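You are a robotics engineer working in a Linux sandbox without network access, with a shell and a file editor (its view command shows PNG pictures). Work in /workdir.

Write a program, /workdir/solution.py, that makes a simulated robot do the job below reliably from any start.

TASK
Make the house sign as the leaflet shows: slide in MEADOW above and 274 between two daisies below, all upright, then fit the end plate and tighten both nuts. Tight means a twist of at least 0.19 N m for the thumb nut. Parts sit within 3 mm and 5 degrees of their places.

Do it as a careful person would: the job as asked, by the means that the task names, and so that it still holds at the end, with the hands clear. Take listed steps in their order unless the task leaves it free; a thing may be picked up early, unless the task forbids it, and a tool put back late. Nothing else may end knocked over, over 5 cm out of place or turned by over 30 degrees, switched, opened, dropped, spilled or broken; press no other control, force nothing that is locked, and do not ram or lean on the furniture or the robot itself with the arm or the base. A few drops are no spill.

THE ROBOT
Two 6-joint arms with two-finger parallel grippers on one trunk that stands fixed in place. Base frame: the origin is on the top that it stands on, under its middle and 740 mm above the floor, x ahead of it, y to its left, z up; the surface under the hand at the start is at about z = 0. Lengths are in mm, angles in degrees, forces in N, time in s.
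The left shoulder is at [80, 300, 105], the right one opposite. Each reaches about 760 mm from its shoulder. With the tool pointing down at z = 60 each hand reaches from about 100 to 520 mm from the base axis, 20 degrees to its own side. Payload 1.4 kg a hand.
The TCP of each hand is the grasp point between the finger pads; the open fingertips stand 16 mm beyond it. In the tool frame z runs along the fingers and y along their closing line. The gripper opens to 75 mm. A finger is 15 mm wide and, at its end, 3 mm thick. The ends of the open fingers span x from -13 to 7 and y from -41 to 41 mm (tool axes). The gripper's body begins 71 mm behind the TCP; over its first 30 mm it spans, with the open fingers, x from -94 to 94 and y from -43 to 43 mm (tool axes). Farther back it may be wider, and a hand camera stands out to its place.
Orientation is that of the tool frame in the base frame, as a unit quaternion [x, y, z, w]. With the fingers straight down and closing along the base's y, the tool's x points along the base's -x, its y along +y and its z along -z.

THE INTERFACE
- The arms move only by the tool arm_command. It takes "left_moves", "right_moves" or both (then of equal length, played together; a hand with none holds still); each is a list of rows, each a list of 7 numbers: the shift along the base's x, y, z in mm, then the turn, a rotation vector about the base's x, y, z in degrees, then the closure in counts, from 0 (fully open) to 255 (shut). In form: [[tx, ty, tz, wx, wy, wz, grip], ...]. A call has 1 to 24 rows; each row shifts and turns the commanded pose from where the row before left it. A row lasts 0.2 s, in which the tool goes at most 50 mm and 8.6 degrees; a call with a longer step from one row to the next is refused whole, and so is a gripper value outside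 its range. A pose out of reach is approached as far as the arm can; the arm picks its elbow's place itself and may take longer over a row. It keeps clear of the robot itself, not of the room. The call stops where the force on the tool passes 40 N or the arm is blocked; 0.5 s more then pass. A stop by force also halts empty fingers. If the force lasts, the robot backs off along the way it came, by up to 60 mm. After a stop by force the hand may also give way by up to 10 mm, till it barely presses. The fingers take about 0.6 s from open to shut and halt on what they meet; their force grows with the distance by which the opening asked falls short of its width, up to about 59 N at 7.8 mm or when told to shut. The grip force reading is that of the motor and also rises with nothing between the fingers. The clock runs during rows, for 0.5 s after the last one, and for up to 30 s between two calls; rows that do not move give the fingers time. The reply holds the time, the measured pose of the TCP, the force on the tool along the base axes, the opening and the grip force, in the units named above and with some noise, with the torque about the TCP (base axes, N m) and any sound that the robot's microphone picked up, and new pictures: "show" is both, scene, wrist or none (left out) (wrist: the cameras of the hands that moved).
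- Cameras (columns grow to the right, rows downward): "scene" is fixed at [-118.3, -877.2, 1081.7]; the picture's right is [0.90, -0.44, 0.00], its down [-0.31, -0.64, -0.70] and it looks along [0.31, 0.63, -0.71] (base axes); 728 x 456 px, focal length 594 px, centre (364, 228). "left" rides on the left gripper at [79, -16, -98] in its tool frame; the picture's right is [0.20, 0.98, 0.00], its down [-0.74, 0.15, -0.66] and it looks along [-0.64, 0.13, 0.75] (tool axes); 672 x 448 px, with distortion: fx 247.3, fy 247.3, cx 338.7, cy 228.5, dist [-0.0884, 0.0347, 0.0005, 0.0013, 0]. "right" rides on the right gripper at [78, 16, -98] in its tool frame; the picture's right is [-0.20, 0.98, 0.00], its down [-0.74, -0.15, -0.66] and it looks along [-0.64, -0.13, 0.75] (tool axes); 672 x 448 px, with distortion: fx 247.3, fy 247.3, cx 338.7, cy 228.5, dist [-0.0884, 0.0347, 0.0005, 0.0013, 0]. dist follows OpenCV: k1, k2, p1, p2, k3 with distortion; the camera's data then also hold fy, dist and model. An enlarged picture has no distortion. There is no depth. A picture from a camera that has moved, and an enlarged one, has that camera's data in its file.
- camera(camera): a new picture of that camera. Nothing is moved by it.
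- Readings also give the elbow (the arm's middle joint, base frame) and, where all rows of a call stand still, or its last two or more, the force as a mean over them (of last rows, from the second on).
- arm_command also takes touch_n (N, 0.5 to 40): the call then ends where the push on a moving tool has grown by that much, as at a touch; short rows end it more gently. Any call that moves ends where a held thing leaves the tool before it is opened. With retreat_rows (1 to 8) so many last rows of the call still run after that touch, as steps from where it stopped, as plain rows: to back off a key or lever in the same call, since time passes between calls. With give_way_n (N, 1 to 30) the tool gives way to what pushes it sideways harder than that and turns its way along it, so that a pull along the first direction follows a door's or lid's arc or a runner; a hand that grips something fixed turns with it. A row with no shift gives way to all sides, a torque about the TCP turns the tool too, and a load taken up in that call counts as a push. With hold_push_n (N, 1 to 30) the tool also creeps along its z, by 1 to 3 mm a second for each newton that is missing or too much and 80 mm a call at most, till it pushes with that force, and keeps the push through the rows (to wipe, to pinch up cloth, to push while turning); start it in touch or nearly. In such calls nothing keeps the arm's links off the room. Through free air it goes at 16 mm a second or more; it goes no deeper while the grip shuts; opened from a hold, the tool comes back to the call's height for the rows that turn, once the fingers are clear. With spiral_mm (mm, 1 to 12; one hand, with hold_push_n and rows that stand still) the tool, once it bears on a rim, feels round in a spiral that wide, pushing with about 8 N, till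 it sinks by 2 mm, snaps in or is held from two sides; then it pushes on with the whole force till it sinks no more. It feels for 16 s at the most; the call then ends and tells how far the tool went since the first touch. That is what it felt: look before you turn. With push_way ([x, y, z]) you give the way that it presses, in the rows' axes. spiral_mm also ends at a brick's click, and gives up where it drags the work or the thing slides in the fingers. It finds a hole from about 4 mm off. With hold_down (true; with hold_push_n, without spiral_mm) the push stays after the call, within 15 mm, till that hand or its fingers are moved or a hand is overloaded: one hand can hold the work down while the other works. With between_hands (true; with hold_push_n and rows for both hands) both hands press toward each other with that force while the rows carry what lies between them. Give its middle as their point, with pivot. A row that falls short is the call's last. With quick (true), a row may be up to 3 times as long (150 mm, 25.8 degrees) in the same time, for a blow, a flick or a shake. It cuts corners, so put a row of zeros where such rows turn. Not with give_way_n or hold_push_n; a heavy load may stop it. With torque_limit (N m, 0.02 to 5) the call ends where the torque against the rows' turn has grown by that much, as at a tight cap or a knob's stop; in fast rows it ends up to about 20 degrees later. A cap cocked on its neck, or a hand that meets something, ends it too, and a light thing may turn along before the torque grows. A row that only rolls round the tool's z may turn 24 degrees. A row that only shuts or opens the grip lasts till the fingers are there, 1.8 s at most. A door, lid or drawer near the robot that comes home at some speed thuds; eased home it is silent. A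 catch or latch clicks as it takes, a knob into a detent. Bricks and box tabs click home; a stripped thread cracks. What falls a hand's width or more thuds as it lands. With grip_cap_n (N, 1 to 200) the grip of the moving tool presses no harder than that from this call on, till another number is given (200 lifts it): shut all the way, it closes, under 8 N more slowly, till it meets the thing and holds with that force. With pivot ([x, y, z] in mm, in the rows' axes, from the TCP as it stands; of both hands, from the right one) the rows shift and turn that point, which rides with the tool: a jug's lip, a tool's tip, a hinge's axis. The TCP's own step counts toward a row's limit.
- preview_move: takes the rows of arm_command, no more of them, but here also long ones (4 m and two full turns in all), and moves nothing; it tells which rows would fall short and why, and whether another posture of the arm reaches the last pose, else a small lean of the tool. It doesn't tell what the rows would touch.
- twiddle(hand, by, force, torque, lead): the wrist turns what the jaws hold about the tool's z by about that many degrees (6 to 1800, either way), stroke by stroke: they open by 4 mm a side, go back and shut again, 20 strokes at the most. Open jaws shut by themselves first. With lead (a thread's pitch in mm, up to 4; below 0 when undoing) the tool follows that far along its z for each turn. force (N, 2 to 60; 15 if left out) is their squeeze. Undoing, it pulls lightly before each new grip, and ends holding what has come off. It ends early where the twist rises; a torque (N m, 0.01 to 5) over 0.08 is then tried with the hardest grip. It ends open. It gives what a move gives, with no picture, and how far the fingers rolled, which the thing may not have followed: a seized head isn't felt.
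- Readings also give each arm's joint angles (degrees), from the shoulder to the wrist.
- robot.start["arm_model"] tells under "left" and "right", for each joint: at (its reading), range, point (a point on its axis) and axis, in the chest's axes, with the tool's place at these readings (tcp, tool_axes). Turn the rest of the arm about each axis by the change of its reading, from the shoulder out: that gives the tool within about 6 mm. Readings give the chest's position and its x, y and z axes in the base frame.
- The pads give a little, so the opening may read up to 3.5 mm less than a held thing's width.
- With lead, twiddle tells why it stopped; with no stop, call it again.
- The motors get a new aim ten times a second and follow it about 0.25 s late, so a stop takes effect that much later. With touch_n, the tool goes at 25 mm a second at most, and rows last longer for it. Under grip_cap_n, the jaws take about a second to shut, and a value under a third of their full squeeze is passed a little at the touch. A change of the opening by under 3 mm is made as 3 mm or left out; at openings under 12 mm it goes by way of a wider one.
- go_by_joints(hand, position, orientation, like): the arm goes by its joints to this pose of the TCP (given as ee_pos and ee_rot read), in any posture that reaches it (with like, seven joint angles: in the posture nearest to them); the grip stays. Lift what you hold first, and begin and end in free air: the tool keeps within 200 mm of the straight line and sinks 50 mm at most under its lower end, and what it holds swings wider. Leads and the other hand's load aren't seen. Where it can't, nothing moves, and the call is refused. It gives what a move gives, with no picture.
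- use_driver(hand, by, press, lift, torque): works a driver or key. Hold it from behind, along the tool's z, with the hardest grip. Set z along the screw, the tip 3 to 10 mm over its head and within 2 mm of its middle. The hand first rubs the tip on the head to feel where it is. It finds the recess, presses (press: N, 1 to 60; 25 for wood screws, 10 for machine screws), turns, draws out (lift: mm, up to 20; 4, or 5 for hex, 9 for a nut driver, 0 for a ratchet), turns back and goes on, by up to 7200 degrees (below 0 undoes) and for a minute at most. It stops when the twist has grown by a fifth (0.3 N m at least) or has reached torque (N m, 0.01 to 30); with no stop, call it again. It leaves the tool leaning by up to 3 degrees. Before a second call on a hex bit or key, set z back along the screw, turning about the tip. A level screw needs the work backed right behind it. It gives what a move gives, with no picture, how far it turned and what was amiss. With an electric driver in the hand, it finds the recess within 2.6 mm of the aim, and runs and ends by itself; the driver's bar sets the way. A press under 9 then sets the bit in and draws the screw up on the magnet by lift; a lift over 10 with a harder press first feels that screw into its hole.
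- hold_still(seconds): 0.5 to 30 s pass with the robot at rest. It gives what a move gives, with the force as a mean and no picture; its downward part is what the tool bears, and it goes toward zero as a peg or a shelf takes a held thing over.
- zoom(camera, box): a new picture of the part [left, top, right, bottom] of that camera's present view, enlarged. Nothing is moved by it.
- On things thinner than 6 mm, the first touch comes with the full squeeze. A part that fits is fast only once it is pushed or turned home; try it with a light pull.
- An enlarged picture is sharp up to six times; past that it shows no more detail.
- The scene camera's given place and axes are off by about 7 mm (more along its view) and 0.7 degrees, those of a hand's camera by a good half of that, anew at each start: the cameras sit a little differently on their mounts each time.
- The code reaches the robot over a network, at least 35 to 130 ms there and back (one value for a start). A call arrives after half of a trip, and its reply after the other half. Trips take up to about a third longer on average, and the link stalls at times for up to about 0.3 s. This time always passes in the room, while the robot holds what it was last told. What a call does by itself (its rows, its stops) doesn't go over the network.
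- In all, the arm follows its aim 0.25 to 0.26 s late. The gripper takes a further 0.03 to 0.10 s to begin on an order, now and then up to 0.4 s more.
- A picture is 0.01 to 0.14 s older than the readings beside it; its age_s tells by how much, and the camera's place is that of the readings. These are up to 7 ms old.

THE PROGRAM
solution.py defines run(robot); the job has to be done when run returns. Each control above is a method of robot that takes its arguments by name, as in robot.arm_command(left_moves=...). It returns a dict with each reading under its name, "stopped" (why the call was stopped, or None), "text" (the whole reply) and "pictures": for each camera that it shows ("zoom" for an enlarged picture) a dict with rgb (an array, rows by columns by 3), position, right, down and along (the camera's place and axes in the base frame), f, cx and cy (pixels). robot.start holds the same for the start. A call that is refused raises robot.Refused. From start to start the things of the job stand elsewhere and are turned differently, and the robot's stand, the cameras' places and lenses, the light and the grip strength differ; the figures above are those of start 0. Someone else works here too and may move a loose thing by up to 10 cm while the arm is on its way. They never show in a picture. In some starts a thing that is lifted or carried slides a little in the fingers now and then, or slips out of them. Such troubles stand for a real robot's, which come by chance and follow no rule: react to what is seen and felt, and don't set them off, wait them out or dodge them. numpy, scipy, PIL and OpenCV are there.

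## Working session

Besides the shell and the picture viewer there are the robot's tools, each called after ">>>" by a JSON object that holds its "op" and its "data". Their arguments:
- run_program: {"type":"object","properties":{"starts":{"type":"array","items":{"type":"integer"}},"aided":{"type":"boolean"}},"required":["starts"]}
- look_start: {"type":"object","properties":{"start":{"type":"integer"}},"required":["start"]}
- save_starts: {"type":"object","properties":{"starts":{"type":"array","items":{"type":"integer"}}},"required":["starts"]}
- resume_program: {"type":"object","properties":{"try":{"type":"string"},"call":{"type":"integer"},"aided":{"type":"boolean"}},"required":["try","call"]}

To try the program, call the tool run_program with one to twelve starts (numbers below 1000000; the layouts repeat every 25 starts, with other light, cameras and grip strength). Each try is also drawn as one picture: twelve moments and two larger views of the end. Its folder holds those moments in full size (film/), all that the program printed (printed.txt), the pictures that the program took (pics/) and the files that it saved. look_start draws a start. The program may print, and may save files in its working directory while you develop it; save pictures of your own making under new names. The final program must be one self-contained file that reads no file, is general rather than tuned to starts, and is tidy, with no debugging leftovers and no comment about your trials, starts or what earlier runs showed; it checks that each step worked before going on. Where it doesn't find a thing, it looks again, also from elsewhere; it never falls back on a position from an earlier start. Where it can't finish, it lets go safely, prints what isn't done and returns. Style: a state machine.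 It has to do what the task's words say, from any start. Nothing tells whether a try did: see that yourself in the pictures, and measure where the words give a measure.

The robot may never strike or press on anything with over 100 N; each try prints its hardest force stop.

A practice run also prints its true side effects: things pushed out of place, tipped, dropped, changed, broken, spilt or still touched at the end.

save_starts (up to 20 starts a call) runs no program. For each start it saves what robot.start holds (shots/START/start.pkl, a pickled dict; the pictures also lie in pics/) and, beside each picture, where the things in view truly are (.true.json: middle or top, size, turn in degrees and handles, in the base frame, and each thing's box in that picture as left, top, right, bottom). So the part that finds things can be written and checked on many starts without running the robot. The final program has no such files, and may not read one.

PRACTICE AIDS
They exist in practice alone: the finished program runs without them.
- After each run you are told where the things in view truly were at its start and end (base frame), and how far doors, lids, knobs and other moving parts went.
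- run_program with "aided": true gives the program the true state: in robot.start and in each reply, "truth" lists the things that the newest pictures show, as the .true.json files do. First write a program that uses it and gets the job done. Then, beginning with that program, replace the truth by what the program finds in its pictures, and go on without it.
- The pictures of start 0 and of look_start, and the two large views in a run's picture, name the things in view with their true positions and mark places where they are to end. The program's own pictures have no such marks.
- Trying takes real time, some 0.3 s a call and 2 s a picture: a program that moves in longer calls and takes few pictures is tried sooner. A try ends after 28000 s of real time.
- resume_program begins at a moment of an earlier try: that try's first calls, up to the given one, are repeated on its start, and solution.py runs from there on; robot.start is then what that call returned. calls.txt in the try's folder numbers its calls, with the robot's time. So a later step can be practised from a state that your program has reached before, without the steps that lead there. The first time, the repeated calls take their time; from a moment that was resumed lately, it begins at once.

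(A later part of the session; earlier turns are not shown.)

```bash
cd /workdir; wc -l src/*.py; cat dev/cfg.json
```

```text
   107 src/a_math.py
   239 src/b_arm.py
   169 src/c_shapes.py
   178 src/d_view.py
   311 src/e_find.py
   355 src/f_world.py
   375 src/g_plan.py
   200 src/h_work.py
   441 src/i_job.py
  2375 total
{"state":"035_start29/state_662.pkl"}
```

```bash
cd /workdir; cat src/i_job.py
```

```text
# ---------------------------------------------------------------- the job

INWARD_VIEWS = ((-12, 0), (-25, -90), (-50, 0), (-70, 90))
OUTWARD_VIEWS = ((25, 90), (55, 0), (70, -90))
SCENE_BOXES = ([0, 0, 400, 250], [328, 0, 728, 250], [0, 206, 400, 456], [328, 206, 728, 456])
PUSH_TO, SWAY = 87.0, np.array([1.5, 3, 3, 1.5, 0, -2, -4, -4, -4, -2.5, -1, -1])
FREE, STIFF, TIGHT = range(3)
STIFF_TWIST, TIGHT_TWIST, FULL_TWIST = 0.25, 0.27, 0.35
PATIENCE = 12


class Job(Worker):
    """The state machine. Each state is a method that returns the next state; a Setback leads to `recover`."""

    def __init__(self, robot):
        super().__init__(robot)
        self.visits, self.trouble = collections.Counter(), None
        self.mark = self.target = self.pull = None
        self.empty_places, self.dragged_from, self.pushed, self.turned, self.feel = [], {}, False, 0, FREE

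    def run(self, state):
        while state:
            self.visits[state.__name__] += 1
            if self.visits[state.__name__] > PATIENCE and state != self.choose:
                state = self.give_up
            try:
                note("--", state.__name__, self.steps and self.step.label)
                state = state()
            except (Setback, self.robot.Refused) as trouble:
                note("SETBACK", trouble)
                self.trouble, state = trouble, self.recover

    # -- finding

    def survey(self):
        """Calibrate the cameras and the arms, and find all the parts and the room around them."""
        world, parks = self.world, self.planner.parks
        for arm in world.arms:
            self.go(arm, parks.setdefault(arm, lookout(arm, arm.side * arm.q[0])))
        wide, close = [world.look()], [world.look(box=part) for part in SCENE_BOXES]
        for arm in world.arms:
            whole, parts = self.scan(arm, INWARD_VIEWS)
            world.find_mount(arm, whole, parts)
            wide, close = wide + whole, close + parts
        world.take_in_tiles(close)
        world.draw_map(wide + close, ("frame",))
        for arm in world.arms:
            azimuths = [azimuth for azimuth in range(-10, 51, 10) if self.clear_air(arm, lookout(arm, azimuth))]
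            parks[arm] = lookout(arm, max(azimuths)) if azimuths else parks[arm]
            whole, parts = self.scan(arm, OUTWARD_VIEWS)
            world.take_in_tiles(parts)
            wide, close = wide + whole, close + parts
        world.draw_map(wide + close, ("frame", "plate", "nut"))
        note("marks", *[f"{m.label}:{len(m.sightings)}" for m in world.marks], [float(parks[a][0]) for a in world.arms])
        return self.choose

    def choose(self):
        """Decide how the present step goes on."""
        if not self.steps:
            return self.finish
        if not self.world.all(self.world.frame_label):
            return self.overview
        if self.stage == HELD:
            return self.carry
        if self.stage == LAID:
            return {"plate": self.check_plate, "nut": self.check_nut}.get(self.step.label, self.check_tile)
        plans = [(*self.planner.choose_grip(self.step, mark), mark) for mark in self.world.all(self.step.label)]
        if not plans:
            return self.search
        self.grip, effort, self.mark = min(plans, key=lambda plan: plan[1])
        note("grip", self.grip.arm.name, self.grip.width, self.grip.lean, effort, self.mark.pose[:3, 3])
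        may_drag = not isinstance(self.mark, Perch) and self.visits["drag"] < 3 or not np.isfinite(effort)
        self.grip, self.pull = may_drag and self.planner.choose_drag(self.mark) or (self.grip, None)
        if self.pull is None and not np.isfinite(effort):
            self.world.retire(self.mark)
            raise Setback(f"{self.step} is out of reach")
        return self.approach

    def search(self):
        """Look for the frame or the step's thing: first where it was last, then all over the table."""
        world = self.world
        label = self.step.label if world.all(world.frame_label) else world.frame_label
        if label in self.dragged_from:
            world.marks.append(Mark(label, self.dragged_from.pop(label)))
            return self.choose
        near = world.last_seen.get(label, np.mean([mark.pose for mark in world.marks] or [shift(300)], 0))
        for arm, tool, place in self.planner.vantages(near[:2, 3]):
            self.travel(arm, tool, OPEN)
            for fit in world.look_around(arm, label, place):
                if self.take_in(fit):
                    return self.choose if fit.label == label else self.topple
        self.trouble = f"the {label} is not found" if label == world.frame_label else f"{self.step} is not found"
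        return self.give_up

    def overview(self):
        """Look for the frame from high up, as at the start."""
        world = self.world
        for arm, park in self.planner.parks.items():
            self.go(arm, park)
        views = [world.look(box=part) for part in SCENE_BOXES]
        for arm, bearings in itertools.product(world.arms, (INWARD_VIEWS, OUTWARD_VIEWS)):
            views += itertools.chain(*self.scan(arm, bearings))
        world.take_in_others(views, [world.frame_label])
        note("overview", *[mark.pose[:3, 3] for mark in world.all(world.frame_label)])
        return self.choose if world.all(world.frame_label) else self.search

    def take_in(self, fit):
        """Note where a thing has been found; False if it is a part of the sign, or has twice been a mistake."""
        if fit.label == self.world.frame_label:
            self.world.record(fit, 20)
            return True
        local = inv(self.world.frame.pose) @ fit.pose
        if self.step.on_track(local):
            self.stage, self.rest = LAID, local
            return True
        fixed = inside(self.world.frame, fit.pose, 0) and (local[0, 3] < -CHANNEL_END or local[2, 3] < FLOOR - 5)
        if (fixed or any(step.label == fit.label and step.on_track(local) for step in self.done)
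                or sum(apart(fit.pose, T) < 12 for T in self.empty_places) > 1):
            return False
        self.target = fit.pose
        if fit.label in SHAPES:
            self.world.record_close(fit)
        return True

    # -- fetching

    def approach(self):
        """Hover over the thing and see that it is still there."""
        mark, spread = self.mark, ASKEW if isinstance(self.mark, Perch) else NEAR
        above = hover(mark.pose) if self.pull is None else shift(*lead_in(self.pull)) @ mark.pose
        self.travel(self.arm, above @ self.grip.hold, self.grip.gap)
        view = self.close_up(mark.pose, 30)
        fits = [fit_known(view, mark.label, mark.pose, spread)]
        if not fits[0] or fits[0].share < 0.9:
            fits += find(view, mark.label, mark.pose[:2, 3], SHAPES[mark.label].half.max() + 45, spread, mark.pose[2, 3])
        note("measure", view, fits)
        fit = min((fit for fit in fits if fit and fit.label == mark.label),
                  key=lambda fit: apart(fit.pose, mark.pose) - 20 * fit.share, default=None)
        if not fit or not mark.matches(fit.pose, 20) or self.under_lips(fit.pose).min() > 12:
            self.world.retire(mark)
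            if fit and self.take_in(fit):
                return self.choose
            self.empty_places.append(mark.pose)
            raise Blocked(f"{self.step} is not seen where it was")
        self.target = fit.pose if spread is ASKEW else levelled(fit.pose)
        self.target = self.target @ turn(2, yaw_of(mark.pose) - yaw_of(mark.facing(fit.pose)))
        note("at", untwist(inv(mark.pose) @ self.target))
        mark.add(fit)
        self.world.calibrate(1)
        return self.grasp if self.pull is None else self.drag

    def drag(self):
        """Press a fingertip on the thing and draw it toward the arm."""
        arm, tool = self.arm, self.target @ self.grip.hold
        pressed = shift(z=-15) @ tool
        arm.settle(shift(*lead_in(self.pull) / 5) @ tool, within=2)
        path = arm.solve(shift(*np.linspace(0, self.pull, int(length(self.pull) / 10) + 2).T) @ pressed)
        arm.follow(np.vstack([arm.straight(tool, pace=5), path[:1], path[:1]]), free=False)
        touched = arm.tool()
        note("pressed", self.pull, *arm.miss(tool), arm.reply[arm.name + "_wrist_force"], 180 - tilt_of(tool))
        arm.follow(path[~np.isnan(path[:, 0])], free=False)
        note("dragged", *arm.miss(shift(*self.pull) @ tool), arm.reply[arm.name + "_wrist_force"])
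        self.planner.shunned.append(self.aim)
        self.world.retire(self.mark)
        self.dragged_from[self.mark.label] = self.target
        self.world.marks.append(Mark(self.mark.label, shift(*arm.miss(touched)[0]) @ self.target))
        self.rise(arm)
        return self.choose

    def topple(self):
        """Push over a nut that stands on its rim, so that it falls on its boss."""
        arm, before, after = self.planner.toppling(self.target)
        self.empty_places.append(self.target)
        self.lose(self.target @ shift(18))
        self.travel(arm, shift(z=TRAVEL - NUT_HEIGHT) @ before, 0)
        arm.settle(shift(z=12) @ before, within=1.5)
        arm.settle(before, within=1.5, tries=2)
        arm.follow(arm.straight(after, pace=3), free=False)
        self.rise(arm)
        return self.search

    def grasp(self):
        grip, arm = self.grip, self.arm
        tool = self.target @ grip.hold
        arm.settle(shift(z=16) @ tool, within=1.6)
        if self.lower(tool, pace=6) > 2.5 and self.lower(shift(z=-1.5) @ tool, pace=3) > 6.5:
            raise Blocked("the fingers met something on the way down")
        self.pinch()
        self.world.retire(self.mark)
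        self.dragged_from.pop(self.mark.label, None)
        self.stage, back = HELD, self.under_lips(self.target).max() + 4
        if back > 0:
            arm.follow(arm.straight(shift(*back * self.world.frame.pose[:3, 0]) @ arm.tool(), pace=3), free=False)
        self.rise(arm)
        return self.carry

    def carry(self):
        """Take the held thing over the frame, or over a place for a new grip."""
        self.grip.fits_frame &= self.grip.tries < 3
        in_frame, self.target = self.planner.choose_place(self.step, self.grip)
        note("to", in_frame, self.target[:3, 3], yaw_of(self.target))
        self.travel(self.arm, hover(self.world.frame.pose @ self.target if in_frame else self.target) @ self.grip.hold)
        if not self.grip.holds():
            raise Setback(f"{self.step} has slipped")
        if not in_frame:
            return self.put_down
        return {"plate": self.lay_plate, "nut": self.set_nut}.get(self.step.label, self.lay_tile)

    def put_down(self):
        """Put the thing on the table, to take it up with a better grip."""
        grip, measured = self.grip, self.measure_hold()
        if self.lower(shift(z=max(-1, -grip.tips())) @ self.target @ grip.hold, pace=6) > 5.5 and measured:
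            self.world.room.bare &= ~footprint(self.target, 40)
            raise Setback("the place on the table is taken")
        self.world.marks.append(Mark(grip.label, self.arm.tool() @ inv(grip.hold)))
        self.release(LOOSE)
        return self.choose

    def take_again(self):
        """The thing lies badly in the frame and has to be taken up once more."""
        self.world.marks.append(Perch(self.step.label, self.seen @ self.rest))
        self.stage = LOOSE
        return self.choose

    # -- tiles

    def lay_tile(self):
        """Lay the tile in front of its channel, and work it from side to side so that it drops between the low rails."""
        arm = self.arm
        self.line_up()
        place = self.seen @ self.target
        arm.settle(shift(z=7) @ place @ self.grip.hold)
        if self.lower(shift(z=-1.5) @ place @ self.grip.hold, pace=3) > 7.5:
            raise Setback("something lies in front of the channel")
        aside = np.sign((inv(self.seen) @ arm.tool() @ arm.mount)[1, 3] - self.target[1, 3]) * SWAY
        path = arm.solve(place @ shift(0, aside, -2) @ self.grip.hold)
        arm.follow(np.vstack([arm.q, path[~np.isnan(path[:, 0])]]), free=False)
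        note("swayed", arm.miss(place @ self.grip.hold)[0] @ place[:3, :3], arm.reply[arm.name + "_wrist_force"])
        self.rest, self.pushed = self.target, False
        self.release(LAID)
        return self.check_tile

    def check_tile(self):
        """See whether the tile is far enough in its channel, or else lies so that it can be slid in."""
        step, half = self.step, WIDTHS[self.step.label] / 2
        ends = shift((PUSH_TO, self.rest[0, 3] + half + 7), step.laid[1, 3], FLOOR)
        self.inspect(IN_CHANNEL if self.rest[0, 3] - half < CHANNEL_END - 8 else ASKEW, *ends)
        x, y = self.rest[:2, 3]
        if x + half < CHANNEL_END + (0.6 if step.last else -6):
            return self.advance
        on_rail = abs((y - step.laid[1, 3]) / 3.5 + untwist(self.rest)[3] / 12) > 0.75
        askew = on_rail or tilt_of(self.rest) > 8 or abs(yaw_of(self.rest)) > 6
        if x - half > CHANNEL_END - 7 and (askew or self.pushed):
            return self.take_again
        return self.slide_tile

    def slide_tile(self):
        """Push the tile, and those before it, along the channel with the shut fingertips."""
        arm, y, half = self.arm, self.step.laid[1, 3], WIDTHS[self.step.label] / 2

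        def behind(rear, lift=0):
            return self.seen @ shift(rear, y, FLOOR + lift) @ self.grip.hold
        rear = self.rest[0, 3] + half
        arm.follow(arm.straight(behind(rear + 7, 30)))
        arm.settle(behind(rear + 7, 10), within=1.5)
        if self.lower(behind(rear + 7), pace=5) > 4:
            raise Blocked("the fingers do not get behind the tile")
        end, sink, self.pushed = PUSH_TO - min(3 * (self.visits["slide_tile"] - 1), 6), 0, True
        for stop in np.linspace(rear, end, int((rear - end) / 16) + 2):
            arm.follow(arm.straight(behind(stop, -sink), pace=6), free=False)
            lag, _, height = arm.miss(behind(stop))[0] @ self.seen[:3, :3]
            note("push", stop, self.seen[:3, :3].T @ arm.miss(behind(stop))[0], arm.reply[arm.name + "_wrist_force"], sink)
            reached, sink = stop + lag, np.clip(sink + height - 0.5, 0, 4)
            self.rest = shift(min(rear, reached + 4) - half, y, FLOOR)
            if lag > 12:
                break
        arm.follow(arm.straight(behind(reached + 8, 1), pace=6), free=False)
        self.rise(arm)
        return self.check_tile

    # -- the end plate

    def lay_plate(self):
        """Lower the end plate over both studs, drawn back against them so that it passes the ends of the lips."""
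        self.line_up()
        self.thread_on(shift(z=STUD_TOP - RAIL_TOP) @ self.seen @ self.target)
        for off_lips in (2, 4.5):
            tool = self.seen @ shift(off_lips) @ self.target @ self.grip.hold
            self.arm.follow(self.arm.straight(shift(z=LIP_TOP + 4 - RAIL_TOP) @ tool, pace=3), free=False)
            height = self.lower(shift(z=-2) @ tool, pace=3)
            if height < 5:
                break
        if height > 8.5:
            raise Setback("the end plate does not go down on the studs")
        self.rest = self.target
        self.release(LAID, by=14)
        return self.check_plate

    def check_plate(self):
        """See whether the plate lies flat on the rails."""
        self.inspect(ON_STUDS)
        offset = self.rest[:3, 3] - self.step.laid[:3, 3]
        if tilt_of(self.rest) > 2.5 or length(offset[:2]) > 2.8 or offset[2] > 3:
            return self.take_again
        self.world.close_frame()
        return self.advance

    # -- nuts

    def set_nut(self):
        """Slide the nut onto the tip of its stud."""
        view = self.line_up().without([apply(self.arm.tool() @ inv(self.grip.hold), SHAPES["nut"].hull(1.2))])
        foot = self.seen @ shift(z=-STUD_TOP) @ self.target
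        stud = fit_stud(view, inv(view.camera) @ foot)
        note("stud", view, [stud], stud and (inv(self.seen) @ stud.pose)[:3, 3])
        if not stud and self.visits["set_nut"] < 3:
            raise Blocked("the stud is not seen")
        self.thread_on((stud.pose if stud else foot) @ shift(z=STUD_TOP))
        self.rest, self.turned, self.feel = shift(z=-6) @ self.target, 0, FREE
        self.release(LAID, by=12)
        return self.check_nut

    def check_nut(self):
        """See that the nut sits on its stud, and once it feels tight, that it is down on the plate."""
        self.inspect(ON_STUD)
        offset = self.rest[:3, 3] - self.step.final[:3, 3]
        if length(offset[:2]) > 7:
            return self.take_again
        if self.feel == TIGHT and (offset[2] < 3.5 or self.turned > 1800):
            return self.advance
        return self.turn_nut if self.feel == FREE else self.tighten_nut

    def around_nut(self):
        """Bring the open fingers around the nut; the arc of tool poses for turning it, and the index of this one."""
        arm = self.arm
        arc = self.planner.arc(arm, self.seen @ shift(*self.rest[:2, 3]))
        note("arc", len(arc) * ARC_STEP, arm.name, len(arc) and 180 - tilt_of(arc[0]))
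        if len(arc) < 6:
            raise Blocked("there is no room to turn the nut")
        at = min(np.abs(wrap(yaw_of(arc) - yaw_of(arm.tool()))).argmin(), max(len(arc) - 9, 0))
        self.travel(arm, shift(z=28) @ arc[at], NUT_GAP)
        arm.settle(shift(z=20) @ arc[at], within=1.5)
        if self.lower(arc[at], pace=6) > 4:
            raise Blocked("the fingers do not get around the nut")
        return arc, at

    def leave_nut(self, feel):
        self.feel, self.rest = feel, self.step.final
        self.arm.set_gap(NUT_GAP)
        self.rise(self.arm)
        return self.check_nut

    def turn_nut(self):
        """Run the nut down stroke by stroke, until the twist stops the hand."""
        arm, (arc, at), turned = self.arm, self.around_nut(), self.turned
        pressed, back = arm.solve(shift(z=-min(2 + turned // 2500, 5)) @ arc), arm.solve(arc)
        with contextlib.suppress(Resisted):
            while self.turned < turned + 2800:
                self.aim = arm, arc[0]
                arm.set_gap(NUT_GAP)
                arm.follow(back[:at + 1:2][::-1], free=False, quick=True)
                self.pinch()
                self.aim, at = (arm, arc[-1]), len(arc) - 1
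                arm.follow(pressed[::-2][::-1][1:], free=False, quick=True, torque_limit=STIFF_TWIST)
                self.turned += at * ARC_STEP
                note("stroke", self.turned, arm.miss(arc[at])[0], arm.reply[arm.name + "_moment"], arm.reply[arm.name + "_wrist_force"], arm.gap)
        self.turned += np.abs(back - arm.q).max(1).argmin() * ARC_STEP
        if turned + 200 < self.turned < 2800:
            self.visits.clear()
        return self.leave_nut(STIFF)

    def tighten_nut(self):
        """Turn on in small steps and read the twist; the fingers bite hardest once on every facet of the rim."""
        arm, (arc, at), hardest = self.arm, self.around_nut(), 0
        axis = shift(*(self.seen @ self.rest)[:3, 3])
        self.pinch()
        for angle in np.arange(3, min(46, (len(arc) - 1 - at) * ARC_STEP + 1), 3):
            arm.follow(arm.solve(axis @ turn(2, [-angle]) @ inv(axis) @ arc[at]), free=False)
            hardest = max(hardest, arm.reply[arm.name + "_moment"][2])
            note("twist", angle, arm.reply[arm.name + "_moment"], wrap(yaw_of(arm.tool()) - yaw_of(arc[at])) + angle, arm.gap)
            if hardest >= FULL_TWIST:
                break
        return self.leave_nut(TIGHT if hardest >= TIGHT_TWIST else FREE)

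    # -- going on, and ending

    def advance(self):
        """The step is done."""
        self.done.append(self.steps.pop(0))
        self.stage, self.empty_places, self.turned, self.feel = LOOSE, [], 0, FREE
        self.visits.clear()
        return self.choose

    def recover(self):
        """See whether the hand still has its thing, shun a pose that did not work, and back off upward."""
        if self.stage == HELD:
            self.arm.set_gap(0)
            if not self.grip.holds():
                self.lose(self.arm.tool())
                self.aim = None
        if isinstance(self.trouble, Blocked) and self.aim:
            self.planner.shunned.append(self.aim)
        self.aim = None
        for arm in self.world.arms:
            if not len(self.load(arm)) and 5 < arm.gap < OPEN - 2:
                arm.set_gap(min(arm.gap + 10, OPEN))
            self.rise(arm)
        return self.choose if self.world.room else self.survey

    def give_up(self):
        """Put what is held back where it was taken from, and tell what is not done."""
        attempt = contextlib.suppress(Setback, self.robot.Refused)
        if self.stage == HELD:
            with attempt:
                self.rise(self.arm)
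                self.travel(self.arm, hover(self.mark.pose) @ self.grip.hold)
            with attempt:
                tool = self.arm.tool()
                self.lower(shift(z=-apply(tool, self.load(self.arm))[:, 2].min()) @ tool, pace=6)
            with attempt:
                self.release(LOOSE)
        print(f"Stopped, since {self.trouble or 'a step keeps failing'}. Not in place:", ", ".join(map(str, self.steps)))
        return self.finish

    def finish(self):
        """Take both hands clear."""
        for arm, park in self.planner.parks.items():
            with contextlib.suppress(Setback, self.robot.Refused):
                if arm.gap > 5:
                    arm.set_gap(min(arm.gap + 10, OPEN))
                self.rise(arm)
                self.go(arm, park)
        if not self.steps:
            print("The sign is assembled and both nuts are tight.")


def run(robot):
    job = Job(robot)
    job.run(job.survey)
```

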